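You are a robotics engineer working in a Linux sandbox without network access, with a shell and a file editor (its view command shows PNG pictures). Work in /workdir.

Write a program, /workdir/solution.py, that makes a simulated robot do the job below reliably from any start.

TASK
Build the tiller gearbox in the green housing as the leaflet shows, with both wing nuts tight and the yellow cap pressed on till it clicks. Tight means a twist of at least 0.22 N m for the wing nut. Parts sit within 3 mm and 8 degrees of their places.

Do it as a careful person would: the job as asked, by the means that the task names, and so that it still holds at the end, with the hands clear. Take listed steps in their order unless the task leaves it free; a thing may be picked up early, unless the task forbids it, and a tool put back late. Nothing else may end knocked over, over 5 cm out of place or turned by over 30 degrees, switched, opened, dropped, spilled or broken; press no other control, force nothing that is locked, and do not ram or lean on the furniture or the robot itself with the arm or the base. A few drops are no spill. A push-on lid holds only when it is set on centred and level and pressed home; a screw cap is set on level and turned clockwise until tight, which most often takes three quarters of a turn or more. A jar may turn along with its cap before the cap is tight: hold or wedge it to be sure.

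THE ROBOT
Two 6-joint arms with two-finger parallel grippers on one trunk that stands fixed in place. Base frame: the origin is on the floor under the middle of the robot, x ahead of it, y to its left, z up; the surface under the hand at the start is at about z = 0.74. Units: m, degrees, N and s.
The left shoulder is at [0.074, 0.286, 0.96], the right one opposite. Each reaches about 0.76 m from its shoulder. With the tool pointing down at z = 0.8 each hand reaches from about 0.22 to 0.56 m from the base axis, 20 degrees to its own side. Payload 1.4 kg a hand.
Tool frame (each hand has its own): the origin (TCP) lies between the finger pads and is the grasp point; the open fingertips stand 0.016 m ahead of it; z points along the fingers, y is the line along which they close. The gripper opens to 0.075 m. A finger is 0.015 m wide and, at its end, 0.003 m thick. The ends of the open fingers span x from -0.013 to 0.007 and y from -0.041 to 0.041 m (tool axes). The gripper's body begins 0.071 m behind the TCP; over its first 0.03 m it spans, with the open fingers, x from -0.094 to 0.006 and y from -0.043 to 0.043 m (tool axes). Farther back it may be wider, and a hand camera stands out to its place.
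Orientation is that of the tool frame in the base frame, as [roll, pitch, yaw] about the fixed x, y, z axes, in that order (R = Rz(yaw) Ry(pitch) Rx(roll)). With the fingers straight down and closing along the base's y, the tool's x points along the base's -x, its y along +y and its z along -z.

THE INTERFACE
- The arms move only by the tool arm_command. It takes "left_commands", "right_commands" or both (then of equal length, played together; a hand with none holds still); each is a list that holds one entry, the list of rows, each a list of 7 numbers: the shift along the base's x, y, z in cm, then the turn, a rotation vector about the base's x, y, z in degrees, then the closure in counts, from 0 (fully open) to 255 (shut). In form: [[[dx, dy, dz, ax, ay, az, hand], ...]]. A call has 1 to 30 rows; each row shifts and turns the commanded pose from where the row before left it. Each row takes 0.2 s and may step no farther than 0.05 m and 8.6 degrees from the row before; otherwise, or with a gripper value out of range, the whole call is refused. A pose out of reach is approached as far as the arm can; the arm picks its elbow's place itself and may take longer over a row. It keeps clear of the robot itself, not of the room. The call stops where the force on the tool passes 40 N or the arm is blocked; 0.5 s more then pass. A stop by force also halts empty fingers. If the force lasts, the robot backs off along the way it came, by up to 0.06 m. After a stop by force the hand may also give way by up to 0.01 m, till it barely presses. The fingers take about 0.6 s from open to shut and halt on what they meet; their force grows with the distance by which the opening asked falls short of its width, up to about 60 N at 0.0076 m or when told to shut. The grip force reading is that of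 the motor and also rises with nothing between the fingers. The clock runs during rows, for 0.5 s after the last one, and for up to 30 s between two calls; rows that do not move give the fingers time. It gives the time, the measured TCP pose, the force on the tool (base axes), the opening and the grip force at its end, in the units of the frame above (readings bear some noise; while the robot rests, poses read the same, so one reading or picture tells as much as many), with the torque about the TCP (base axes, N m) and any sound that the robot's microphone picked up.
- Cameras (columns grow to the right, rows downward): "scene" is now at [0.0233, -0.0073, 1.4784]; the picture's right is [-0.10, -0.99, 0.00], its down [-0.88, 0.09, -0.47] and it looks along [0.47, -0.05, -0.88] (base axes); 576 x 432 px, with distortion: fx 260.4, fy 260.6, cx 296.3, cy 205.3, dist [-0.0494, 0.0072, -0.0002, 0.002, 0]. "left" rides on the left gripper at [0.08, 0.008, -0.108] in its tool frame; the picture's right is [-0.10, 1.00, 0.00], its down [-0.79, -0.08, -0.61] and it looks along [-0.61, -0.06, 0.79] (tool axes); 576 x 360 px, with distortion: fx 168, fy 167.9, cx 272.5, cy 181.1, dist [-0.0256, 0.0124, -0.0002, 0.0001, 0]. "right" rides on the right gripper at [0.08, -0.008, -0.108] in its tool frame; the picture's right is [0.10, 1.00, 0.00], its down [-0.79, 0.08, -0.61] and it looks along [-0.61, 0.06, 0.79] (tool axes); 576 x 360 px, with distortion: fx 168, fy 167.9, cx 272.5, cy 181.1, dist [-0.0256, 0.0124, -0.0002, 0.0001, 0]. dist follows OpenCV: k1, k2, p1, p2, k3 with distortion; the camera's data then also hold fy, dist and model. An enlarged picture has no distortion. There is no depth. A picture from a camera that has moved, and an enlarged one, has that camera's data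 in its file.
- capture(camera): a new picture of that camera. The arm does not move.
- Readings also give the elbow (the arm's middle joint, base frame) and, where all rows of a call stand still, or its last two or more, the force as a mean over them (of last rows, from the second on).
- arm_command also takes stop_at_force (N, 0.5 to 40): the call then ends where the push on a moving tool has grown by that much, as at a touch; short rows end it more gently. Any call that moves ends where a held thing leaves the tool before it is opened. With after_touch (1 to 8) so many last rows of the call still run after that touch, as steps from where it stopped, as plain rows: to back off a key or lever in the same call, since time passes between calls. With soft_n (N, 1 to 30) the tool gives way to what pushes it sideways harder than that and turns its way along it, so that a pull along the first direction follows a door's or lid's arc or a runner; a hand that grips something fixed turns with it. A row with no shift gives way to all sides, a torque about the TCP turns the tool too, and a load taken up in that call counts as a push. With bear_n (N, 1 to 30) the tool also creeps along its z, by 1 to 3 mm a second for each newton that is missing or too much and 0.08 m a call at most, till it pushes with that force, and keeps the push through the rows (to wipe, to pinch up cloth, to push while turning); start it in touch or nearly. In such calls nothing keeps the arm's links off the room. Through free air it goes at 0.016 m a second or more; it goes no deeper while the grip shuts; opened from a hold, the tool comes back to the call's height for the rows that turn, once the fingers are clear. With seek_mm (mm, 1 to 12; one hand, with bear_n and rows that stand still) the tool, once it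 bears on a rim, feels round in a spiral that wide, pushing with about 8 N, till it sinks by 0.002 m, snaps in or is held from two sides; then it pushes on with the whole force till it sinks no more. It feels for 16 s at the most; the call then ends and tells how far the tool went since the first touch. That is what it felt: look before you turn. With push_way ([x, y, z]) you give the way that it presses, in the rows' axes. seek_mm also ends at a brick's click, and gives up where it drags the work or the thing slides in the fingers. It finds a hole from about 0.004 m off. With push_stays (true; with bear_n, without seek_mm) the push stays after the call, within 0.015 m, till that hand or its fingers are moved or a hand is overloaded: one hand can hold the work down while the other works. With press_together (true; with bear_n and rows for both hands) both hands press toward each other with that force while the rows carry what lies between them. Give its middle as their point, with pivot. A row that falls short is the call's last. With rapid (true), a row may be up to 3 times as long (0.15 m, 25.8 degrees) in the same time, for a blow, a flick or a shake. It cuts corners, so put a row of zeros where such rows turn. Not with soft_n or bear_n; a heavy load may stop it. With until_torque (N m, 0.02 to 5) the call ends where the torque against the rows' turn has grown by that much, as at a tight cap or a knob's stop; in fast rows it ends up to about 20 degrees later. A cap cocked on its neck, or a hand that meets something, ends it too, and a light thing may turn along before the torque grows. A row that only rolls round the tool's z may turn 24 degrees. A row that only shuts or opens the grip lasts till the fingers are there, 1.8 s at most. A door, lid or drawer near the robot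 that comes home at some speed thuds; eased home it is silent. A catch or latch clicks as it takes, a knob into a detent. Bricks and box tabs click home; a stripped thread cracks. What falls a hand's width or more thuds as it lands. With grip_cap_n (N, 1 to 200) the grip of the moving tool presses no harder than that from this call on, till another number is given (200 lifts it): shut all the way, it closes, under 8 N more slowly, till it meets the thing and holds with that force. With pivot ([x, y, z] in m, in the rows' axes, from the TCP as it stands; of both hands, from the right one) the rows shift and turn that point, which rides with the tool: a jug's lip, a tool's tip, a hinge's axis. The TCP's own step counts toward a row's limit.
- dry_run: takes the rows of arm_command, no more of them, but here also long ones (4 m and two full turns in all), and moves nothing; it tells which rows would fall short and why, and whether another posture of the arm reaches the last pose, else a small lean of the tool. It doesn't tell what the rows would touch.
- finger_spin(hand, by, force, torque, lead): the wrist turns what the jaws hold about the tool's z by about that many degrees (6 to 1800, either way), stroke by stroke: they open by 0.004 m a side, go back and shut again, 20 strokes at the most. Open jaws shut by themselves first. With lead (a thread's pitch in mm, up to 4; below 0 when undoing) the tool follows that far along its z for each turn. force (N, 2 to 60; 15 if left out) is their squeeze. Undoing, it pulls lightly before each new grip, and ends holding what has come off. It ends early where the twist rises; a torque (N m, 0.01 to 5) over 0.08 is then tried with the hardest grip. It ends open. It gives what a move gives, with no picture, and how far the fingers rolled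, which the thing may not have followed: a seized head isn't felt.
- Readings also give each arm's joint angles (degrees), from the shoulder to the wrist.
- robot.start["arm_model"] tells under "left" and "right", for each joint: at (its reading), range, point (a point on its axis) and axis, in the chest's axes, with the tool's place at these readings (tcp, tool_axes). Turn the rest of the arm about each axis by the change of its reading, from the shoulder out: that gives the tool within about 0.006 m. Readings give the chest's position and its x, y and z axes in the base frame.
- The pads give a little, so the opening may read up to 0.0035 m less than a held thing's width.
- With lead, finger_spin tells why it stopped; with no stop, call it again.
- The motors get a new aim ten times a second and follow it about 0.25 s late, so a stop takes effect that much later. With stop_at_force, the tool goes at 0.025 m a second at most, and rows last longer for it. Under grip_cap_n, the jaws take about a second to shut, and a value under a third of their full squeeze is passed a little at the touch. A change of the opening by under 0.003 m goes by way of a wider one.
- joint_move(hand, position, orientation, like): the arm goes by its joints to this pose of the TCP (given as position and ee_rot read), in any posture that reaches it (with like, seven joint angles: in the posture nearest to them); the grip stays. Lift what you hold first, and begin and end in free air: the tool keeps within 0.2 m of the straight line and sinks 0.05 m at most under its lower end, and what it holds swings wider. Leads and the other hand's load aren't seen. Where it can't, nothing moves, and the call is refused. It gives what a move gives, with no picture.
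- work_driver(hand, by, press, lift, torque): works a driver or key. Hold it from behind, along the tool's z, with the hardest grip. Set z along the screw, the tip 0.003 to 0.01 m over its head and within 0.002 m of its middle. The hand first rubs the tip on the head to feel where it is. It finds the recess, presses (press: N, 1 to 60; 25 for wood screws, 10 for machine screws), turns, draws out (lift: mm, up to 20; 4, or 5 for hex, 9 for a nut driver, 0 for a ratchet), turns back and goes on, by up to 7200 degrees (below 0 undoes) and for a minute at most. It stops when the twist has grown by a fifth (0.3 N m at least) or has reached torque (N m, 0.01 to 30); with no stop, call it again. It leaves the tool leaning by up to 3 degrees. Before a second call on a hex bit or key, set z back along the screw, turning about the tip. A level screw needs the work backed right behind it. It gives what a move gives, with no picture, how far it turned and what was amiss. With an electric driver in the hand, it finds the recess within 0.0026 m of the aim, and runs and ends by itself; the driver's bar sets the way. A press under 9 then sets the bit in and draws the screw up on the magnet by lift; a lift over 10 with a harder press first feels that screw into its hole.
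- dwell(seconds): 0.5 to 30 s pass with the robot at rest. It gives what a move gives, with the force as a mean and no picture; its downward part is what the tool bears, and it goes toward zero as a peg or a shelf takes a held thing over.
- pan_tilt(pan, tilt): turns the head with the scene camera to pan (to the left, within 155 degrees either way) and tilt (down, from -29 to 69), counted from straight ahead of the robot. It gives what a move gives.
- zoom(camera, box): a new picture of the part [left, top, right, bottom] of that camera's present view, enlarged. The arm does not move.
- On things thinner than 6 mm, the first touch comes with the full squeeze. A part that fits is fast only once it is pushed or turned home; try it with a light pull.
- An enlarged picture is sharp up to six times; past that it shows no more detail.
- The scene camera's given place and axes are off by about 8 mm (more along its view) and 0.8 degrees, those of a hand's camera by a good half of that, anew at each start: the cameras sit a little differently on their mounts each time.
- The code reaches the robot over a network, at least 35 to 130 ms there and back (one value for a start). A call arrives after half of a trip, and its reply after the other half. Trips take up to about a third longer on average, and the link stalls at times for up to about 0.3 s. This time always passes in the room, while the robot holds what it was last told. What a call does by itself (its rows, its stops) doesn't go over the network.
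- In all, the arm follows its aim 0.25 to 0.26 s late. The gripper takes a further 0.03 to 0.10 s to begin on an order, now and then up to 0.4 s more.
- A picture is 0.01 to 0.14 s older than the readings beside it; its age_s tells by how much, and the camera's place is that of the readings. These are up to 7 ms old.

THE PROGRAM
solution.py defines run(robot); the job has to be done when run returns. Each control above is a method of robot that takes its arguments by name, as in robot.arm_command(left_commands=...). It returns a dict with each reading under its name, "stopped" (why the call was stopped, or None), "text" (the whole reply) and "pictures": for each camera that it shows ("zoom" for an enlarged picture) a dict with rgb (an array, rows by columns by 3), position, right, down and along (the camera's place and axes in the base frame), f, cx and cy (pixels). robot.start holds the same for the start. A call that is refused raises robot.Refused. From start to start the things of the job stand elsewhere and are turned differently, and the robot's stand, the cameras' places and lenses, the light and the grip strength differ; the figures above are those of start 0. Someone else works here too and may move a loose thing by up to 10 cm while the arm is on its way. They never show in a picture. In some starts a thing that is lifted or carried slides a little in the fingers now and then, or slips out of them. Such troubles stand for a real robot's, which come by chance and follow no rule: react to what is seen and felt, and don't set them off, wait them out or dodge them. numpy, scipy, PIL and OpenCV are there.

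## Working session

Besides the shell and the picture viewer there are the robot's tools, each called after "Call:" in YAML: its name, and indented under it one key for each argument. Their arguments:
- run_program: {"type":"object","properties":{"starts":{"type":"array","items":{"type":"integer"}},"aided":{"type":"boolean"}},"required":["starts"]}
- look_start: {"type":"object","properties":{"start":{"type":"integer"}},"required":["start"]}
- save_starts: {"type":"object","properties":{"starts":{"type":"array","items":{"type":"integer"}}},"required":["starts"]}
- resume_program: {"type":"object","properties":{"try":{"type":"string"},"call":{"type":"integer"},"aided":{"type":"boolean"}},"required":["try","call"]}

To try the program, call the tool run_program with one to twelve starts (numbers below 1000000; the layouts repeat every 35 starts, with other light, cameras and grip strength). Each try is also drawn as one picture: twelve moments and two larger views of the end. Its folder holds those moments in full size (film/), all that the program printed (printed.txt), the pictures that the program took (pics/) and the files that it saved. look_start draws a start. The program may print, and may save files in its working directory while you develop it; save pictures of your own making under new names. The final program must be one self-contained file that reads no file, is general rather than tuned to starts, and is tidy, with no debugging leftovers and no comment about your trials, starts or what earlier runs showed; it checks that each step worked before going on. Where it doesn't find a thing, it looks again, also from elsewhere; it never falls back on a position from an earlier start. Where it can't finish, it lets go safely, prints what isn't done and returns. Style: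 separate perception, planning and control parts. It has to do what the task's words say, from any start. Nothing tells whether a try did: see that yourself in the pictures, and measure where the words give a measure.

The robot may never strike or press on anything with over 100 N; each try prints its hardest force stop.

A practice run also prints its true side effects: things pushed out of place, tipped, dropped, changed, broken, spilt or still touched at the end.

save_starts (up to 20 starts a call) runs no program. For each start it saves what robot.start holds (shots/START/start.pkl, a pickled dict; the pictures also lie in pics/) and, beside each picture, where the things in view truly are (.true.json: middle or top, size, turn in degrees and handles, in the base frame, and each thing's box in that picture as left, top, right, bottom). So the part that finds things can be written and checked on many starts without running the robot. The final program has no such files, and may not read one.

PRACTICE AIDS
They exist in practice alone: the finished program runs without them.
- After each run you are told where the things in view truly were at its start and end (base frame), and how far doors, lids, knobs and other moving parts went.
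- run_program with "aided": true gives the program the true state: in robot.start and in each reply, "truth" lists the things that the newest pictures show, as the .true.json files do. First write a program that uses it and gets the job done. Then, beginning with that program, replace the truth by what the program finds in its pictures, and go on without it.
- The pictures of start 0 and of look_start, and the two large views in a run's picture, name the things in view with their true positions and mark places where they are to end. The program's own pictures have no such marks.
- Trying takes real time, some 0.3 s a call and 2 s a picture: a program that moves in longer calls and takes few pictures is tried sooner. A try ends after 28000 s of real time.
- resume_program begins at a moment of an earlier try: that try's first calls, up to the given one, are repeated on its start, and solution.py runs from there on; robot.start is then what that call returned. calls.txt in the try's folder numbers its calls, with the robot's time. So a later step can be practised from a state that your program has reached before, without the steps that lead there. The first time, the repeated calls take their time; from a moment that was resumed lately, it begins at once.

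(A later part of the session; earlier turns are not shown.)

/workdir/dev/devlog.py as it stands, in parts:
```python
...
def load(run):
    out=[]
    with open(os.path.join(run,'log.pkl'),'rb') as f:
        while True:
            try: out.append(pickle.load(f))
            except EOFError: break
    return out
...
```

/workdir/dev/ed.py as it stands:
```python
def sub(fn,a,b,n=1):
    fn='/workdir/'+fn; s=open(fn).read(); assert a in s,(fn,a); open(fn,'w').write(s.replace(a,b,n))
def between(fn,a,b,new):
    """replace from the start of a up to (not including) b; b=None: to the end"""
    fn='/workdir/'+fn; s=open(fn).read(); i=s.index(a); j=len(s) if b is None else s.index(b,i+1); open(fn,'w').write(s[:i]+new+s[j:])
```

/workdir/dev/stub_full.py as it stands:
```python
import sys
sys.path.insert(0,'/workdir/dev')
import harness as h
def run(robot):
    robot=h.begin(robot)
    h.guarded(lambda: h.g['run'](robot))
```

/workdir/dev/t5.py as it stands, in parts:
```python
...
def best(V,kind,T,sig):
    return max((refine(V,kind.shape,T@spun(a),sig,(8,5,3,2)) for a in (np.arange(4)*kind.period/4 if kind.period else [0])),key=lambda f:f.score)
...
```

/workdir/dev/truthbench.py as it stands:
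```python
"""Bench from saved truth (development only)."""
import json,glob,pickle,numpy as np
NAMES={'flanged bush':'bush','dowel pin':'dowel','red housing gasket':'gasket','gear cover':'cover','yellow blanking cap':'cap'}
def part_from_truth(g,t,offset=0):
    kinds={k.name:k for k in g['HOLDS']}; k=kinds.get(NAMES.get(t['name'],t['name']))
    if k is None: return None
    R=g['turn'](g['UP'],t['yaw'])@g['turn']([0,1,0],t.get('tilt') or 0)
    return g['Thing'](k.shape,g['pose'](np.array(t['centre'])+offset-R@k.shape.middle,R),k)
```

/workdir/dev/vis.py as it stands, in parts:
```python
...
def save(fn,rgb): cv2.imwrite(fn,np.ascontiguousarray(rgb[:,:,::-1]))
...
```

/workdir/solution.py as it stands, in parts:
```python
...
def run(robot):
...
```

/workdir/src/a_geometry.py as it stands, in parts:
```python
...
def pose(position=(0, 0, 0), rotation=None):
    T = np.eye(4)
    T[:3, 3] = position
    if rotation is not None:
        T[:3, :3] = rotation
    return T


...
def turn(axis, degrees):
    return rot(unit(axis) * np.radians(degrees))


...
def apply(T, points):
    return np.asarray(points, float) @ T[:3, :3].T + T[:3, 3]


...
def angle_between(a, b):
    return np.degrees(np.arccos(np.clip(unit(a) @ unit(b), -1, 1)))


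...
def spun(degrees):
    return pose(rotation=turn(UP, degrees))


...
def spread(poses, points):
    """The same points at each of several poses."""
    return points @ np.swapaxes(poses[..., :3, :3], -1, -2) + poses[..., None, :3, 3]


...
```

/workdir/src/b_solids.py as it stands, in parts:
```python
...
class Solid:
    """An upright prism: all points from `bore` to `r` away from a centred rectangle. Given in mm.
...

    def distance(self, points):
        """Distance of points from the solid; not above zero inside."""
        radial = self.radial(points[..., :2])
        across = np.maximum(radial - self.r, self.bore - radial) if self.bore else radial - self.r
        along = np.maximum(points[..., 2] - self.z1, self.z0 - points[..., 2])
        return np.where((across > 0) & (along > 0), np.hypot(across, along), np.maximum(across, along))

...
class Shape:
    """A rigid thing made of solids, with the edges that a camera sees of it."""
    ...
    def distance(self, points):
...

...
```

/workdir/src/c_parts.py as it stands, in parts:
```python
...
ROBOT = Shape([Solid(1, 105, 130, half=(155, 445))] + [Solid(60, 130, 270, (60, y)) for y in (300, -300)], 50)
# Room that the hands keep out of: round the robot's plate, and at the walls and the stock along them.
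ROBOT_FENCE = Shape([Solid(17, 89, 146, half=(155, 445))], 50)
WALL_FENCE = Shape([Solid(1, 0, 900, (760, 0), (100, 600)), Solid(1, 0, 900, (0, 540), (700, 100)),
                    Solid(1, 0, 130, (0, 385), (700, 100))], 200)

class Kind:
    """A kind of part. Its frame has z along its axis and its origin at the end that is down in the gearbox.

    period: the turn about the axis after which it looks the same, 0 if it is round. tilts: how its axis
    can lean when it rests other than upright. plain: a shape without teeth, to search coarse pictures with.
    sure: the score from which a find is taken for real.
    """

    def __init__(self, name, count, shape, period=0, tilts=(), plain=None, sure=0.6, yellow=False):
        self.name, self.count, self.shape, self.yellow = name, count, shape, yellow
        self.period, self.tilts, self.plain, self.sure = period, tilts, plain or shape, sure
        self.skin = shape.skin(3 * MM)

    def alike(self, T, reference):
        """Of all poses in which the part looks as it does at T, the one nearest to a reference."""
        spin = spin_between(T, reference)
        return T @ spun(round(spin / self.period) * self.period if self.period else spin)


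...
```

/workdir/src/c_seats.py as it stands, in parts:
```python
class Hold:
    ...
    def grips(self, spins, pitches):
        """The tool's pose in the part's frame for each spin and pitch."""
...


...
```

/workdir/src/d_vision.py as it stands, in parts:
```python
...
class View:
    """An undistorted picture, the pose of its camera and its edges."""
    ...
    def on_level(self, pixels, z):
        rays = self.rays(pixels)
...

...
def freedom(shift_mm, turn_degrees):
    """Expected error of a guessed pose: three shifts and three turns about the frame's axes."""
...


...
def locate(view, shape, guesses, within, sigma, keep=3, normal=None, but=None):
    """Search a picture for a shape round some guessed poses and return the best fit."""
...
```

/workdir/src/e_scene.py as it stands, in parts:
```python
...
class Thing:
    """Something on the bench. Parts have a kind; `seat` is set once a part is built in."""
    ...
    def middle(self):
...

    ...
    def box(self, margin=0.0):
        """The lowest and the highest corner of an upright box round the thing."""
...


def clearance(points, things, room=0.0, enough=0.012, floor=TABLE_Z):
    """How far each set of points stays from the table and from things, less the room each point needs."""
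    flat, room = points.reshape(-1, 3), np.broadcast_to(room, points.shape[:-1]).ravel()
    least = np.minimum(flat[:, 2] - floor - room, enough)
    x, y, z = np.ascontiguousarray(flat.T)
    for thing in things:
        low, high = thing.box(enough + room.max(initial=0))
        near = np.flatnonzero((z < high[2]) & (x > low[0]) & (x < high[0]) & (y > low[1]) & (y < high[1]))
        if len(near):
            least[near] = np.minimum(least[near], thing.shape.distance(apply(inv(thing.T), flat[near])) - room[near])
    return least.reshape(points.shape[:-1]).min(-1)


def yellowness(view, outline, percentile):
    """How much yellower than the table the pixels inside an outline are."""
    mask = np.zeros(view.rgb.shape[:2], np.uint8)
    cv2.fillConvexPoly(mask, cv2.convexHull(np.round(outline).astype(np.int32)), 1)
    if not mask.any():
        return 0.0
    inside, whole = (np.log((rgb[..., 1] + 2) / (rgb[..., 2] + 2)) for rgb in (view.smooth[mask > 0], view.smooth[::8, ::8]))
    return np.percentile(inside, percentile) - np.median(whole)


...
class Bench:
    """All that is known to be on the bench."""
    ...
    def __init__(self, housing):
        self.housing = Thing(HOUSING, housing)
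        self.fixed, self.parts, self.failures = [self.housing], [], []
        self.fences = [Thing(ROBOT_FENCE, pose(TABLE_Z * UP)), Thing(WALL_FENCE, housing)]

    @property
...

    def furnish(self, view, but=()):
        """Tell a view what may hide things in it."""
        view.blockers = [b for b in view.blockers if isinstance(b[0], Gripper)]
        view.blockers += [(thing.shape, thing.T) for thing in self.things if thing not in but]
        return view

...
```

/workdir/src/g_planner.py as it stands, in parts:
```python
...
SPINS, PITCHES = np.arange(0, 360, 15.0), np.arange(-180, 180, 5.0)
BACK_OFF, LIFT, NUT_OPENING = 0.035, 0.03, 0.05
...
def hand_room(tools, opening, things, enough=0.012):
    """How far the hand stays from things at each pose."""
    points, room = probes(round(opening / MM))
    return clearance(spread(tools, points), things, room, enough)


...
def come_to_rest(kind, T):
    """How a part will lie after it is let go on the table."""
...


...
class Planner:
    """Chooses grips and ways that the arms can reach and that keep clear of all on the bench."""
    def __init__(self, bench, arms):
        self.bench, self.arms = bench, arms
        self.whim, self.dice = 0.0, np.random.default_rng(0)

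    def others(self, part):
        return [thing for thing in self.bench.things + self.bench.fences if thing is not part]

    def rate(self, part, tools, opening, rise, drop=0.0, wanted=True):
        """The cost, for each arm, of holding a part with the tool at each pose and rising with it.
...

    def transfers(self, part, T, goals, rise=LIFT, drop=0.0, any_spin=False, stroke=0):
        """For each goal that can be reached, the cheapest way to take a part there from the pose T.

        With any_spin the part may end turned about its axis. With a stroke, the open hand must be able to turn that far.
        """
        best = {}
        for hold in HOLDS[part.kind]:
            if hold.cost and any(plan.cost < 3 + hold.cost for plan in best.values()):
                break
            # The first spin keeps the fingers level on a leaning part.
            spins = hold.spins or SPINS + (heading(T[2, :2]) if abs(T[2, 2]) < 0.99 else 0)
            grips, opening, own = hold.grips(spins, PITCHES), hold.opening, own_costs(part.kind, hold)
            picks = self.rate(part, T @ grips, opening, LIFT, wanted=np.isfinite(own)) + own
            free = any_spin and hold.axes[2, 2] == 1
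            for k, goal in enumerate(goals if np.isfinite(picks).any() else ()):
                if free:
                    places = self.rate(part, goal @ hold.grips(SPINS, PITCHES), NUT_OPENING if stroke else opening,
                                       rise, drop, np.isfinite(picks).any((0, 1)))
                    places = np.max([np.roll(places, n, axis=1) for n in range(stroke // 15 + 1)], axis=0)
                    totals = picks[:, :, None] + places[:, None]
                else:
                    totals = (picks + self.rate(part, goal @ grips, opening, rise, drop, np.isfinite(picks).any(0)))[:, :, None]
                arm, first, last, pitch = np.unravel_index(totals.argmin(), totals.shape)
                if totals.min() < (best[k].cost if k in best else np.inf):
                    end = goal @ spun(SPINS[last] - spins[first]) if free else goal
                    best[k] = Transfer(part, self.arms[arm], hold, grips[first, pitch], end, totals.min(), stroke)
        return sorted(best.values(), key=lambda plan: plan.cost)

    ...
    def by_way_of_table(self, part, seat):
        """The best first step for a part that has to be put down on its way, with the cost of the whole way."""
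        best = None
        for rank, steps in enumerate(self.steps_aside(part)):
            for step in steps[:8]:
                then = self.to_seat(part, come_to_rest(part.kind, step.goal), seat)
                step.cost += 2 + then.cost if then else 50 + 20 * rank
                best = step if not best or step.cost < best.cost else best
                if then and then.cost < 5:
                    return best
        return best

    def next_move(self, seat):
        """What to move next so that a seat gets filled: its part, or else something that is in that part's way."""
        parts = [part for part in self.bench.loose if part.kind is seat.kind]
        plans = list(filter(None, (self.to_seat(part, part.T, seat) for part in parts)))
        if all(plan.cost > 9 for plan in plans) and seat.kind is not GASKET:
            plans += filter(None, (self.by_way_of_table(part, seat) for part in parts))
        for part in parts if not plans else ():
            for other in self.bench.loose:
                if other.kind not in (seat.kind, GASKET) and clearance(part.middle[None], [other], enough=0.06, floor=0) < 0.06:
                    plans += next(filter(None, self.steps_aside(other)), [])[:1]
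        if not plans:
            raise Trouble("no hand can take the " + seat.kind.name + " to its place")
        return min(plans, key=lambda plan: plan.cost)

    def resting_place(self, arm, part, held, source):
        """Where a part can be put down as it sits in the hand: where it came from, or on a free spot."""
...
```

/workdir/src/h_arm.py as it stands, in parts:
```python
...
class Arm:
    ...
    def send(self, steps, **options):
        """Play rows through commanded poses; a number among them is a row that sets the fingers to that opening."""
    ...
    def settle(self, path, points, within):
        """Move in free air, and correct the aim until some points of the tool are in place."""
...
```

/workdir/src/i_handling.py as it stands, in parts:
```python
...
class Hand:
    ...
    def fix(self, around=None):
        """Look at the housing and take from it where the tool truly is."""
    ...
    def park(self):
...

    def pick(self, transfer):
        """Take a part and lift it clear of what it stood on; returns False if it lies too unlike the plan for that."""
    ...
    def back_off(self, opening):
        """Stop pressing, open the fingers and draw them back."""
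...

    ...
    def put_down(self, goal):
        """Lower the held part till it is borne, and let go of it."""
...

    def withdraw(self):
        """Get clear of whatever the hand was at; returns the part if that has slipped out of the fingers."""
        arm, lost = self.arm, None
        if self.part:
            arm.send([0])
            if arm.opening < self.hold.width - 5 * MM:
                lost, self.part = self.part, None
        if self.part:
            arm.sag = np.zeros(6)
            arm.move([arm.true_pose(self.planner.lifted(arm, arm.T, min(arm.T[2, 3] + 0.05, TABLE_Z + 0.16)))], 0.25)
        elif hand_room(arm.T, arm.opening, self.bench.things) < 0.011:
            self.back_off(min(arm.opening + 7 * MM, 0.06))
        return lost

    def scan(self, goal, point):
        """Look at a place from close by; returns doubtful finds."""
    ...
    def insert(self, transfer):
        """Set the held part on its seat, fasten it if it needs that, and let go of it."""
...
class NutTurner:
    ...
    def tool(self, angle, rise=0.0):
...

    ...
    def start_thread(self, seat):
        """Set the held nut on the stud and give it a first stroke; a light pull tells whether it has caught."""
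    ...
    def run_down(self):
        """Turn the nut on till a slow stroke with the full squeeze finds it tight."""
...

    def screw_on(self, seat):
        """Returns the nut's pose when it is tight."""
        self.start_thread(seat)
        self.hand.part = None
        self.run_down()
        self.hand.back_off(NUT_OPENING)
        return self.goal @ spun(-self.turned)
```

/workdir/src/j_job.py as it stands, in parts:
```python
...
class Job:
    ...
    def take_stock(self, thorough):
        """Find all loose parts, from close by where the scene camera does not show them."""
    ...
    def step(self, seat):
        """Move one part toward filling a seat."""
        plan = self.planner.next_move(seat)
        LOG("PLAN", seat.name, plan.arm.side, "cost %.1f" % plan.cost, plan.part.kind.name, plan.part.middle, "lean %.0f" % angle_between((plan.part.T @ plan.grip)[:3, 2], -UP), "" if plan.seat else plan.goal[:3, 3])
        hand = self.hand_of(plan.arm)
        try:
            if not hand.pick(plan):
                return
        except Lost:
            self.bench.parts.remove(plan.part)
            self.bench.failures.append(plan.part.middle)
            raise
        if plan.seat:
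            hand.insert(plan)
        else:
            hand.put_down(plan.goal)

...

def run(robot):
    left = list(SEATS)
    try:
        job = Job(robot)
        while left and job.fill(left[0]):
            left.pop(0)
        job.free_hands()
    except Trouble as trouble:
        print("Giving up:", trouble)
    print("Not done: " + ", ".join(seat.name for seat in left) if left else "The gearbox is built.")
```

```bash
cd /workdir; cat > dev/e1.py <<'E'
import sys; sys.path.insert(0,'/workdir/dev')
from ed import sub,between
sub('src/e_scene.py','''        self.fences = [Thing(ROBOT_FENCE, pose(TABLE_Z * UP)), Thing(WALL_FENCE, housing)]
''','''        self.walls = Thing(WALLS, housing)
''')
between('src/c_parts.py','# Room that the hands keep out of','class Kind','''# The room that the arms leave between a gripper and the robot's plate; the walls and the stock along them.
ROBOT_MARGIN = Shape([Solid(17, 89, 146, half=(155, 445))], 50)
WALLS = Shape([Solid(1, 0, 900, (760, 0), (100, 600)), Solid(1, 0, 900, (0, 540), (700, 100)),
               Solid(1, 0, 130, (0, 385), (700, 100))], 200)


''')
sub('src/g_planner.py','''self.bench.things + self.bench.fences if''','''[*self.bench.things, self.bench.walls] if''')
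sub('src/g_planner.py','''    return clearance(spread(tools, points), things, room, enough)
''','''    placed, gripper = spread(tools, points), points[:, 0] < 0.01
    return np.minimum(clearance(placed, things, room, enough),
                      clearance(placed[..., gripper, :], [Thing(ROBOT_MARGIN, pose(TABLE_Z * UP))], room[gripper], enough))
''')
E
python3 dev/e1.py; sed -i 's/for a in (-45,-35,-25,-15,0,15)/for a in (-45,-35,-25,-15,0,15)/' dev/t8.py;  (python3 dev/t3.py 7 > /tmp/a.txt & python3 dev/t3.py 4 > /tmp/b.txt; wait; cat /tmp/a.txt /tmp/b.txt); cat > dev/t8.py <<'E'
import json,glob,numpy as np
for n in range(20):
    T=json.load(open(f'/workdir/shots/{n}/pics/000_scene.true.json'))['things']
    print(n,*['%s(%.3f,%.2f,%d)'%(t['name'][:8],*t['centre'][:2],t['yaw']) for t in T if t['centre'][0]<0.24 or (t['centre'][0]>0.64 and 'leaf' not in t['name'])])
E
python3 dev/t8.py
```

```text
7 [ 0.375 -0.022] 178s bus:r0.7/0/0 bus:r1.0/10/10 bus:r1.4/15/15 inp:r0.7/0/0 dou:r0.7/0/0 out:r1.4/10/10 dow:r0.7/0/0 dow:r0.7/0/0 gas:l1.0/0/0 cov:l0.7/5/5 win:l3.4/15/15s195h16 win:l16.2/25/25->[0.21 0.09]t0(116s) win:r6.4/15/15s120h16 cap:r3.4/15/15
4 [ 0.378 -0.067] 180s bus:r0.7/0/0 bus:r1.3/10/10 bus:r1.4/15/15 inp:r1.1/5/5 dou:r0.7/0/0 out:r0.7/0/0 dow:r24.5/5/5->[0.28 0.01]t90(72s) dow:r15.9/45/45 gas:l1.2/0/0 cov:l1.1/0/0 win:r2.4/5/5s195h16 win:r2.9/5/5s195h37 cap:r3.0/4/25
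0 wing nut(0.232,-0.14,73)
1
2
3 flanged (0.238,0.10,-171) dowel pi(0.227,0.03,83) dowel pi(0.208,-0.03,30) yellow b(0.646,-0.27,-89)
4 flanged (0.186,-0.14,47)
5
6
7 flanged (0.220,0.01,-19) flanged (0.203,-0.33,126) wing nut(0.196,-0.04,12)
8 input pi(0.237,-0.12,-66)
9
10 flanged (0.670,-0.27,-166) dowel pi(0.643,-0.04,145) dowel pi(0.649,-0.45,94)
11 flanged (0.643,-0.17,-121)
12 flanged (0.231,-0.18,94) dowel pi(0.207,-0.33,87) wing nut(0.222,-0.05,-129)
13 flanged (0.712,-0.30,-76) double g(0.649,0.08,167) dowel pi(0.645,-0.03,-121)
14
15
16 flanged (0.220,0.04,-67) output g(0.678,-0.43,55) wing nut(0.221,-0.14,119)
17 flanged (0.221,-0.32,119)
18 input pi(0.659,-0.46,-92) wing nut(0.228,-0.33,3)
19 dowel pi(0.208,-0.08,-59) wing nut(0.173,0.04,-145)
```

```bash
cd /workdir; cat > dev/t3.py <<'E'
import harness as h, time, pickle, json
from harness import g
globals().update({k:v for k,v in g.items() if not k.startswith('__')})
import truthbench
import sys,vis,os
class FakeRobot: pass
def bench_for(s):
    r=FakeRobot(); r.start=pickle.load(open(f'/workdir/shots/{s}/start.pkl','rb'))
    arms=[Arm(r,x) for x in ('left','right')]
    truth=json.load(open(f'/workdir/shots/{s}/pics/000_scene.true.json'))['things']
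    fn=f'/workdir/shots/{s}/housing.npy'
    if not os.path.exists(fn):
        p=dict(r.start['pictures']['scene']); Km=np.array([[p['f'],0,p['cx']],[0,p['f'],p['cy']],[0,0,1]])
        rgb=cv2.undistort(p['rgb'],Km,np.array(p['dist'])); p['rgb']=cv2.resize(rgb,None,fx=2,fy=2,interpolation=cv2.INTER_CUBIC); p['f']*=2; p['cx']=p['cx']*2+0.5; p['cy']=p['cy']*2+0.5
        v=View(p); fit=locate(v,HOUSING,[pose((0.43,0.03,TABLE_Z),turn(UP,a-90)) for a in (-4,0,4)],0.2,freedom((10,10,0.1),(0.1,0.1,2)),normal=UP)
        off=np.median([v.on_level((np.array(t['box'][:2])+t['box'][2:])+0.5-1,t['centre'][2])-t['centre'] for t in truth if t['name'] in ('flanged bush','wing nut','dowel pin','yellow blanking cap')],axis=0)
        print('housing',fit.score,fit.T[:3,3],off); np.save(fn,pose(np.r_[fit.T[:2,3]-off[:2],TABLE_Z],turn(UP,-90)))
    H=np.load(fn); b=Bench(H)
    b.fixed+=[Thing(BOARD,H@pose((0.2855,-0.015,0))),Thing(RACK,H@pose((-0.3005,-0.119,0))),Thing(ROBOT,pose((0,0,TABLE_Z))),Thing(LEAFLET,H@pose((0,0.22,0))@pose(rotation=turn([1,0,0],62))@pose((0,0.148,0)))]
    b.parts=[p for p in (truthbench.part_from_truth(g,t) for t in truth) if p]
    return b,arms
def test(s,seats=SEATS):
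    b,arms=bench_for(s); pl=Planner(b,arms); o=[]; t0=time.time()
    for seat in SEATS:
        for _ in range(4):
            mine=[p for p in b.loose if p.kind is seat.kind]
            if not mine: break
            if seat not in seats: p=max(mine,key=lambda p:p.middle[0]); p.T,p.seat=b.housing.T@seat.T,seat; break
            t1=time.time()
            try: t=pl.next_move(seat)
            except Trouble as e: o.append(f'NONE-{seat.name}'); break
            part=t.part; lean=lambda T:np.degrees(np.arccos(-(T@t.grip)[2,2]))
            o.append(f'{part.kind.name[:3]}:{t.arm.side[0]}{t.cost:.1f}/{lean(part.T):.0f}/{lean(t.goal):.0f}'+(f's{t.stroke}h{t.hold.width*1e3:.0f}' if t.stroke else '')+('' if t.seat else f'->{t.goal[:2,3].round(2)}t{angle_between(t.goal[:3,2],UP):.0f}({time.time()-t1:.0f}s)'))
            if t.seat: part.T,part.seat=b.housing.T@seat.T,seat; break
            part.T=come_to_rest(part.kind,t.goal)
    print(s,b.housing.T[:2,3],f'{time.time()-t0:.0f}s',*o,flush=True)
if __name__=='__main__':
  for s in map(int,sys.argv[1:]): test(s)
E
cat > dev/t8.py <<'E'
import sys; sys.path.insert(0,'/workdir/dev')
from t3 import *
import cProfile,pstats
cProfile.run('test(7,SEATS[11:12])','/tmp/prof'); pstats.Stats('/tmp/prof').sort_stats('cumtime').print_stats(22)
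E
python3 dev/t8.py | cut -c1-150 | head -40 & python3 dev/t3.py 12 16 19; wait
```

```text
Traceback (most recent call last):
  File "/workdir/dev/t3.py", line 38, in <module>
    for s in map(int,sys.argv[1:]): test(s)
                                    ~~~~^^^
  File "/workdir/dev/t3.py", line 23, in test
    b,arms=bench_for(s); pl=Planner(b,arms); o=[]; t0=time.time()
           ~~~~~~~~~^^^
  File "/workdir/dev/t3.py", line 16, in bench_for
    off=np.median([v.on_level((np.array(t['box'][:2])+t['box'][2:])+0.5-1,t['centre'][2])-t['centre'] for t in truth if t['name'] in ('flanged bush','wing nut','dowel pin','yellow blanking cap')],axis=0)
                                        ~^^^^^^^
KeyError: 'box'
Traceback (most recent call last):
  File "/workdir/dev/t8.py", line 4, in <module>
    cProfile.run('test(7,SEATS[11:12])','/tmp/prof'); pstats.Stats('/tmp/prof').sort_stats('cumtime').print_stats(22)
    ~~~~~~~~~~~~^^^^^^^^^^^^^^^^^^^^^^^^^^^^^^^^^^^^
  File "<string>", line 1, in <module>
  File "/workdir/dev/t3.py", line 23, in test
    b,arms=bench_for(s); pl=Planner(b,arms); o=[]; t0=time.time()
           ~~~~~~~~~^^^
  File "/workdir/dev/t3.py", line 16, in bench_for
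    off=np.median([v.on_level((np.array(t['box'][:2])+t['box'][2:])+0.5-1,t['centre'][2])-t['centre'] for t in truth if t['name'] in ('flanged bush','wing nut','dowel pin','yellow blanking cap')],axis=0)
                                        ~^^^^^^^
KeyError: 'box'
```

```bash
cd /workdir; sed -i "s/for t in truth if t\['name'\] in ('flanged/for t in truth if 'box' in t and t['name'] in ('flanged/" dev/t3.py; python3 dev/t8.py | cut -c1-150 | head -40 & python3 dev/t3.py 12 16 19; wait
```

```text
housing 0.3675403554069433 [ 0.387 -0.076  0.74 ] [ 0.018 -0.011  0.   ]
12 [ 0.369 -0.064] 56s bus:r0.7/0/0 bus:r0.7/0/0 bus:r0.7/0/0 inp:r0.7/0/0 dou:r0.7/0/0 out:r0.9/5/5 dow:r1.1/5/5 dow:r1.3/15/15 gas:l1.5/10/10 cov:l1.0/10/10 win:l2.4/5/5s195h16 win:r4.4/10/10s120h16 cap:r1.3/0/0
housing 0.3449291933442664 [ 0.421 -0.065  0.74 ] [0.002 0.003 0.   ]
16 [ 0.419 -0.069] 54s bus:r0.7/0/0 bus:r1.0/10/10 bus:r1.9/20/20 inp:r1.7/10/10 dou:r0.7/0/0 out:r5.6/40/40 dow:r0.7/0/0 dow:r1.8/20/20 gas:l1.1/5/5 cov:l1.7/20/20 win:l2.4/5/5s195h16 win:r5.0/5/5s120h16 cap:r1.3/0/0
housing 0.43229823665213785 [ 0.374 -0.021  0.74 ] [ 0.007 -0.001  0.   ]
7 [ 0.367 -0.02 ] 144s win:l23.7/20/20->[0.39 0.43]t0(127s) win:l6.3/25/25s120h16
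Mon Dec 21 23:33:18 2026    /tmp/prof

         2921829 function calls (2921793 primitive calls) in 145.325 seconds

   Ordered by: cumulative time
   List reduced from 490 to 22 due to restriction <22>

   ncalls  tottime  percall  cumtime  percall filename:lineno(function)
        1    0.000    0.000  145.324  145.324 {built-in method builtins.exec}
        1    0.000    0.000  145.324  145.324 <string>:1(<module>)
        1    0.009    0.009  145.324  145.324 /workdir/dev/t3.py:22(test)
        2    0.000    0.000  143.940   71.970 /workdir/src/g_planner.py:168(next_move)
       21    0.118    0.006  143.813    6.848 /workdir/src/g_planner.py:87(transfers)
      430    0.506    0.001  137.785    0.320 /workdir/src/g_planner.py:70(rate)
       10    0.001    0.000  136.237   13.624 /workdir/src/g_planner.py:115(to_seat)
      430    5.705    0.013  131.527    0.306 /workdir/src/g_planner.py:17(hand_room)
      909   21.004    0.023  122.183    0.134 /workdir/src/e_scene.py:28(clearance)
        2    0.000    0.000  117.222   58.611 /workdir/src/g_planner.py:173(<genexpr>)
        1    0.000    0.000  117.221  117.221 /workdir/src/g_planner.py:156(by_way_of_table)
     2664    0.159    0.000   62.283    0.023 /workdir/src/b_solids.py:126(distance)
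    17464   30.000    0.002   59.343    0.003 /workdir/src/b_solids.py:23(distance)
    17776   29.415    0.002   29.415    0.002 /workdir/src/b_solids.py:19(radial)
        4    0.000    0.000   26.719    6.680 /workdir/src/g_planner.py:171(<genexpr>)
    20938   21.763    0.001   21.787    0.001 /workdir/src/a_geometry.py:62(apply)
     3349    8.623    0.003    8.623    0.003 {method 'reshape' of 'numpy.ndarray' objects}
        2    0.000    0.000    7.688    3.844 /workdir/src/g_planner.py:144(steps_aside)
        1    0.001    0.001    7.687    7.687 /workdir/src/g_planner.py:136(to_table)
    26777    5.487    0.000    5.487    0.000 {method 'reduce' of 'numpy.ufunc' objects}
      296    0.258    0.001    5.333    0.018 /workdir/src/c_seats.py:17(grips)
      860    0.112    0.000    4.727    0.005 /workdir/src/h_arm.py:95(solve)


housing 0.514862200968748 [0.354 0.023 0.74 ] [-0.017 -0.008  0.   ]
19 [0.37  0.031] 66s bus:l0.7/0/0 bus:r0.7/0/0 bus:r1.4/10/10 inp:l0.7/0/0 dou:r0.7/0/0 out:r0.7/0/0 dow:r0.7/0/0 dow:l1.3/15/15 gas:l1.0/0/0 cov:l0.7/0/0 win:l4.6/20/20s195h37 win:l12.9/25/25->[0.43 0.3 ]t0(17s) win:l2.7/10/10s195h16 cap:r1.3/0/0
```

```bash
cd /workdir; cat > dev/e1.py <<'E'
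import sys; sys.path.insert(0,'/workdir/dev')
from ed import sub,between
sub('src/b_solids.py','''    def distance(self, points):
        return np.min([s.distance(points) for s in self.solids], axis=0)
''','''    def distance(self, points, enough=1.0):
        """Distance of points from the shape, up to `enough`."""
        least, (x, y, z) = np.full(points.shape[:-1], enough), np.ascontiguousarray(np.moveaxis(points, -1, 0))
        for s in self.solids:
            (x0, y0), (x1, y1) = s.at - s.half - s.r - enough, s.at + s.half + s.r + enough
            near = (z < s.z1 + enough) & (z > s.z0 - enough) & (x > x0) & (x < x1) & (y > y0) & (y < y1)
            least[near] = np.minimum(least[near], s.distance(points[near]))
        return least
''')
sub('src/e_scene.py','''    x, y, z = np.ascontiguousarray(flat.T)
    for thing in things:
        low, high = thing.box(enough + room.max(initial=0))
''','''    (x, y, z), reach = np.ascontiguousarray(flat.T), enough + room.max(initial=0)
    for thing in things:
        low, high = thing.box(reach)
''')
sub('src/e_scene.py','''thing.shape.distance(apply(inv(thing.T), flat[near])) - room[near])''','''thing.shape.distance(apply(inv(thing.T), flat[near]), reach) - room[near])''')
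G='src/g_planner.py'
sub(G,'''        self.whim, self.dice = 0.0, np.random.default_rng(0)
''','''        self.whim, self.dice, self.rated = 0.0, np.random.default_rng(0), {}
''')
sub(G,'''    def transfers(self, part''','''    def rate_spins(self, part, hold, goal, opening, rise, drop):
        """The costs of holding a part at its goal for all spins and pitches, remembered while one move is planned."""
        key = (part, *hold.at, *hold.pad, goal.tobytes(), opening)
        if key not in self.rated:
            self.rated[key] = self.rate(part, goal @ hold.grips(SPINS, PITCHES), opening, rise, drop)
        return self.rated[key]

    def transfers(self, part''')
sub(G,'''                    places = self.rate(part, goal @ hold.grips(SPINS, PITCHES), NUT_OPENING if stroke else opening,
                                       rise, drop, np.isfinite(picks).any((0, 1)))
''','''                    places = self.rate_spins(part, hold, goal, NUT_OPENING if stroke else opening, rise, drop)
''')
sub(G,'''            for step in steps[:8]:
                then''','''            for step in steps[:30]:
                if best and step.cost + 4 > best.cost:
                    break
                then''')
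sub(G,'''                if then and then.cost < 5:
                    return best
''','''                if then and then.cost < 4:
                    return best
''')
sub(G,'''        parts = [part for part in self.bench.loose if part.kind is seat.kind]
        plans''','''        parts, self.rated = [part for part in self.bench.loose if part.kind is seat.kind], {}
        plans''')
E
python3 dev/e1.py; (python3 dev/t3.py 7 13 14 15 17 > /tmp/a.txt & python3 dev/t3.py 4 18 2 > /tmp/b.txt; wait; cat /tmp/a.txt /tmp/b.txt)
```

```text
Still running in the background as job /tmp/bash_jobs.1000/3c7806aeb050 (pid 5693).
```

```bash
cd /workdir; cat > dev/e2.py <<'E'
import sys; sys.path.insert(0,'/workdir/dev')
from ed import sub,between
sub('src/e_scene.py','''    def furnish(self, view''','''    def forget(self, part):
        """Drop a part that was not where it was thought to be; what is seen there again is trusted less."""
        if part in self.parts:
            self.parts.remove(part)
            self.failures.append(part.middle)

    def filled(self, seat):
        return any(part.seat is seat for part in self.parts)

    def furnish(self, view''')
J='src/j_job.py'
between(J,'''        try:
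            if not hand.pick(plan):''','def run(robot)','''        try:
            if hand.pick(plan):
                hand.insert(plan) if plan.seat else hand.put_down(plan.goal)
        except Lost:
            self.bench.forget(plan.part)
            raise

    def free_hands(self):
        """Get both hands clear and empty."""
        for hand in self.hands.values():
            for _ in range(3):
                try:
                    hand.withdraw()
                    if hand.part:
                        hand.put_down(self.planner.resting_place(hand.arm, hand.part, hand.held, hand.source))
                    hand.park()
                    break
                except Trouble as trouble:
                    print(f"While getting clear: {trouble}.")

    def fill(self, seat):
        """Work at a seat till its part is in place, or till too much has gone wrong; tells whether it is filled."""
        troubles, stale = 0, False
        for _ in range(20):
            self.planner.whim = 2.0 * min(troubles, 3)
            try:
                if stale or not any(part.kind is seat.kind for part in self.bench.loose):
                    self.take_stock(thorough=troubles > 1)
                stale = False
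                self.step(seat)
            except Trouble as trouble:
                print(f"At the {seat.name}: {trouble}.")
                LOG("TROUBLE", seat.name, trouble)
                troubles, stale = troubles + 1, True
                self.free_hands()
            if self.bench.filled(seat) or troubles > 7:
                break
        return self.bench.filled(seat)


''')
H='src/i_handling.py'
between(H,'    def withdraw(self)','        if self.part:\n            arm.sag','''    def withdraw(self):
        """Get clear of whatever the hand was at, with the part if that is still in the fingers."""
        arm = self.arm
        if self.part:
            arm.send([0])
            if arm.opening < self.hold.width - 5 * MM:
                self.bench.forget(self.part)
                self.part = None
''')
sub(H,'''0.06))
        return lost
''','''0.06))
''')
between(H,'    def screw_on(self',None,'''    def screw_on(self, seat):
        """Returns the nut's pose when it is tight. After a mishap the hand backs off, looks and comes again."""
        hand = self.hand
        self.start_thread(seat)
        hand.part = None
        for tries_left in (2, 1, 0):
            try:
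                self.run_down()
                hand.back_off(NUT_OPENING)
                return self.goal @ spun(-self.turned)
            except Trouble as trouble:
                LOG("nut trouble", trouble)
                if not tries_left:
                    raise
            hand.back_off(NUT_OPENING)
            hand.fix()
            self.arm.settle([self.tool(self.angle, rise) for rise in (0.025, MM)], hand.held[:3, 3], 1.5 * MM)
''')
E
sleep 120; cat /tmp/a.txt /tmp/b.txt
```

```text
7 [ 0.367 -0.02 ] 190s bus:r0.7/0/0 bus:r1.0/10/10 bus:r1.5/10/10 inp:r0.7/0/0 dou:r0.7/0/0 out:r1.4/10/10 dow:r0.7/0/0 dow:r0.7/0/0 gas:l1.0/0/0 cov:l0.7/5/5 win:l3.4/15/15s195h16 win:l23.7/20/20->[0.39 0.43]t0(127s) win:l6.3/25/25s120h16 cap:r3.4/15/15
housing 0.4363939772355117 [0.513 0.09  0.74 ] [-0.004  0.008  0.   ]
13 [0.517 0.082] 74s bus:l0.7/0/0 bus:r4.0/35/35 bus:r7.1/45/45 inp:l0.8/5/5 dou:l6.8/45/45 out:r3.1/30/30 dow:r5.8/40/40 dow:r5.9/40/40 gas:l1.1/0/0 cov:l6.2/25/25->[0.34 0.13]t0(4s) cov:l1.6/10/10 win:l2.5/10/10s195h16 win:r8.1/30/30s120h16 cap:l3.3/20/20
housing 0.4174315672653652 [ 0.465 -0.119  0.74 ] [-0.001  0.001  0.   ]
14 [ 0.466 -0.12 ] 37s bus:r0.7/0/0 bus:r0.7/0/0 bus:r0.7/0/0 inp:r3.4/30/30 dou:r0.7/0/0 out:r0.7/0/0 dow:r0.9/0/0 dow:r0.7/0/0 gas:l3.1/25/25 cov:l3.8/35/35 win:r6.3/25/25s120h16 win:l10.4/35/35->[ 0.29 -0.01]t0(6s) win:r1.8/5/5s195h16 cap:r1.3/0/0
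housing 0.47377191572664423 [0.418 0.08  0.74 ] [-0.002  0.001  0.   ]
15 [0.421 0.08 ] 23s bus:l0.7/0/0 bus:r1.8/20/20 bus:r2.4/25/25 inp:r3.9/35/35 dou:r1.6/16/20 out:r2.3/25/25 dow:l2.4/25/25 dow:r2.4/25/25 gas:l1.0/0/0 cov:l0.7/0/0 win:l2.4/5/5s195h16 win:l3.1/5/5s195h16 cap:l2.6/10/10
housing 0.33620144261283524 [ 0.368 -0.064  0.74 ] [0.001 0.007 0.   ]
4 [ 0.367 -0.071] 276s bus:r0.7/0/0 bus:r1.3/10/10 bus:r1.4/15/15 inp:r1.1/5/5 dou:r0.7/0/0 out:r0.7/0/0 dow:r26.0/5/5->[0.27 0.03]t90(99s) dow:r15.8/45/45 gas:l1.2/0/0 cov:l1.0/10/10 win:r2.4/5/5s195h16 win:r2.9/5/5s195h37 cap:r3.0/4/25
```

```bash
cd /workdir; kill -- -$(cat /tmp/bash_jobs.1000/3c7806aeb050/pid); python3 dev/e2.py; python3 dev/t8.py | cut -c1-150 | head -24
```

```text
7 [ 0.367 -0.02 ] 70s win:l23.7/20/20->[0.39 0.43]t0(64s) win:l6.3/25/25s120h16
Mon Dec 21 23:47:59 2026    /tmp/prof

         3684262 function calls (3684232 primitive calls) in 69.766 seconds

   Ordered by: cumulative time
   List reduced from 365 to 22 due to restriction <22>

   ncalls  tottime  percall  cumtime  percall filename:lineno(function)
        1    0.000    0.000   69.766   69.766 {built-in method builtins.exec}
        1    0.000    0.000   69.766   69.766 <string>:1(<module>)
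        1    0.000    0.000   69.765   69.765 /workdir/dev/t3.py:22(test)
        2    0.000    0.000   69.747   34.874 /workdir/src/g_planner.py:176(next_move)
       45    0.136    0.003   69.555    1.546 /workdir/src/g_planner.py:94(transfers)
       22    0.001    0.000   65.766    2.989 /workdir/src/g_planner.py:121(to_seat)
      526    0.248    0.000   63.315    0.120 /workdir/src/g_planner.py:70(rate)
      526    5.127    0.010   57.443    0.109 /workdir/src/g_planner.py:17(hand_room)
        2    0.000    0.000   56.892   28.446 /workdir/src/g_planner.py:181(<genexpr>)
        1    0.000    0.000   56.892   56.892 /workdir/src/g_planner.py:162(by_way_of_table)
     1101   16.990    0.015   48.704    0.044 /workdir/src/e_scene.py:28(clearance)
        4    0.000    0.000   12.856    3.214 /workdir/src/g_planner.py:179(<genexpr>)
     3633    5.420    0.001   10.175    0.003 /workdir/src/b_solids.py:126(distance)
    25462    8.232    0.000    8.257    0.000 /workdir/src/a_geometry.py:62(apply)
     3322    7.907    0.002    7.907    0.002 {method 'reshape' of 'numpy.ndarray' objects}
```

```bash
cd /workdir; cat > dev/e1.py <<'E'
import sys; sys.path.insert(0,'/workdir/dev')
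from ed import sub,between
between('src/e_scene.py','    flat, room = points.reshape','def yellowness','''    least, reach = np.minimum(points[..., 2] - floor - room, enough), enough + np.max(room)
    x, y, z = flat = np.ascontiguousarray(np.moveaxis(points, -1, 0))
    span = flat.reshape(3, -1).min(1, initial=9), flat.reshape(3, -1).max(1, initial=-9)
    for thing in things:
        low, high = thing.box(reach)
        if (low < span[1]).all() and (high > span[0]).all():
            near = np.nonzero((z < high[2]) & (x > low[0]) & (x < high[0]) & (y > low[1]) & (y < high[1]))
            distance = thing.shape.distance(apply(inv(thing.T), points[near]), reach)
            least[near] = np.minimum(least[near], distance - np.broadcast_to(room, least.shape)[near])
    return least.min(-1)


''')
sub('src/c_parts.py','''WALLS = Shape([Solid(1, 0, 900, (760, 0), (100, 600)), Solid(1, 0, 900, (0, 540), (700, 100)),
               Solid(1, 0, 130, (0, 385), (700, 100))], 200)
''','''SIDE_WALL, BACK_WALL, STOCK = (Shape([Solid(1, 0, height, half=half)], 200)
                               for height, half in ((900, (100, 600)), (900, (700, 100)), (130, (700, 100))))
''')
sub('src/e_scene.py','''        self.walls = Thing(WALLS, housing)
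''','''        self.walls = [Thing(shape, housing @ pose(at)) for shape, at in
                      ((SIDE_WALL, (0.76, 0, 0)), (BACK_WALL, (0, 0.54, 0)), (STOCK, (0, 0.385, 0)))]
''')
sub('src/g_planner.py','''[*self.bench.things, self.bench.walls] if''','''self.bench.things + self.bench.walls if''')
sub('src/g_planner.py','''    placed, gripper = spread(tools, points), points[:, 0] < 0.01
    return np.minimum(clearance(placed, things, room, enough),
                      clearance(placed[..., gripper, :], [Thing(ROBOT_MARGIN, pose(TABLE_Z * UP))], room[gripper], enough))
''','''    gripper, robot = points[:, 0] < 0.01, Thing(ROBOT_MARGIN, pose(TABLE_Z * UP))
    return np.minimum(clearance(spread(tools, points), things, room, enough),
                      clearance(spread(tools, points[gripper][::2]), [robot], room[gripper][::2], enough))
''')
E
python3 dev/e1.py; python3 dev/t8.py | cut -c1-150 | head -24; cp dev/stub_full.py solution.py
```

```text
7 [ 0.367 -0.02 ] 47s win:l21.8/35/35->[0.39 0.43]t0(44s) win:l6.3/25/25s120h16
Mon Dec 21 23:49:07 2026    /tmp/prof

         3967388 function calls (3967358 primitive calls) in 46.614 seconds

   Ordered by: cumulative time
   List reduced from 363 to 22 due to restriction <22>

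   ncalls  tottime  percall  cumtime  percall filename:lineno(function)
        1    0.000    0.000   46.614   46.614 {built-in method builtins.exec}
        1    0.000    0.000   46.614   46.614 <string>:1(<module>)
        1    0.000    0.000   46.614   46.614 /workdir/dev/t3.py:22(test)
        2    0.000    0.000   46.600   23.300 /workdir/src/g_planner.py:176(next_move)
       49    0.139    0.003   46.497    0.949 /workdir/src/g_planner.py:94(transfers)
       24    0.001    0.000   42.631    1.776 /workdir/src/g_planner.py:121(to_seat)
      552    0.242    0.000   40.365    0.073 /workdir/src/g_planner.py:70(rate)
        2    0.000    0.000   38.898   19.449 /workdir/src/g_planner.py:181(<genexpr>)
        1    0.001    0.001   38.898   38.898 /workdir/src/g_planner.py:162(by_way_of_table)
      552    0.115    0.000   34.432    0.062 /workdir/src/g_planner.py:17(hand_room)
     1153   10.393    0.009   28.833    0.025 /workdir/src/e_scene.py:28(clearance)
        4    0.000    0.000    7.702    1.926 /workdir/src/g_planner.py:179(<genexpr>)
     4241    3.709    0.001    7.345    0.002 /workdir/src/b_solids.py:126(distance)
     1124    5.461    0.005    5.474    0.005 /workdir/src/a_geometry.py:134(spread)
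      418    0.192    0.000    5.239    0.013 /workdir/src/c_seats.py:17(grips)
```

Call:
run_program:
  starts: [3]

```text
start 3: the program ran to its end; ended at 914 s after 491 calls; force stops 0; side effects: none; picture: runs/024_start3/film.png
truly, at the start (base frame, m): flanged bush middle [0.577, -0.163, 0.751], turned 148.0 degrees; flanged bush middle [0.42, -0.213, 0.76], turned -21.0 degrees; flanged bush middle [0.238, 0.105, 0.751], turned -171.0 degrees; input pinion middle [0.273, -0.276, 0.789], turned 74.0 degrees; double gear middle [0.562, 0.056, 0.772], turned -11.0 degrees; output gear middle [0.325, -0.099, 0.784], turned 46.0 degrees; dowel pin middle [0.227, 0.029, 0.752], turned 83.0 degrees; dowel pin middle [0.208, -0.032, 0.752], turned 30.0 degrees; red housing gasket middle [0.3, 0.33, 0.758], turned -90.0 degrees; gear cover middle [0.493, 0.335, 0.761], turned -106.0 degrees; wing nut middle [0.285, 0.033, 0.749], turned -97.0 degrees; wing nut middle [0.287, 0.127, 0.749], turned 48.0 degrees; yellow blanking cap middle [0.646, -0.269, 0.745], turned -89.0 degrees; gearbox leaflet middle [0.733, 0.053, 0.873], turned -86.0 degrees
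truly, at the end (base frame, m): flanged bush middle [0.419, 0.038, 0.765], turned -82.0 degrees; flanged bush middle [0.42, 0.08, 0.765], turned 162.0 degrees; input pinion middle [0.42, 0.08, 0.797], turned 178.0 degrees; double gear middle [0.42, 0.038, 0.789], turned -42.0 degrees; output gear middle [0.421, -0.008, 0.801], turned -21.0 degrees; dowel pin middle [0.475, 0.03, 0.786], turned -128.0 degrees; dowel pin middle [0.365, 0.03, 0.786], turned 104.0 degrees; red housing gasket middle [0.42, 0.029, 0.785], turned -90.0 degrees; gear cover middle [0.42, 0.029, 0.807], turned -90.0 degrees; wing nut middle [0.42, -0.066, 0.818], turned -179.0 degrees; wing nut middle [0.42, 0.126, 0.818], turned 125.0 degrees; yellow blanking cap middle [0.42, 0.037, 0.825], turned -118.0 degrees
The gearbox is built.
```

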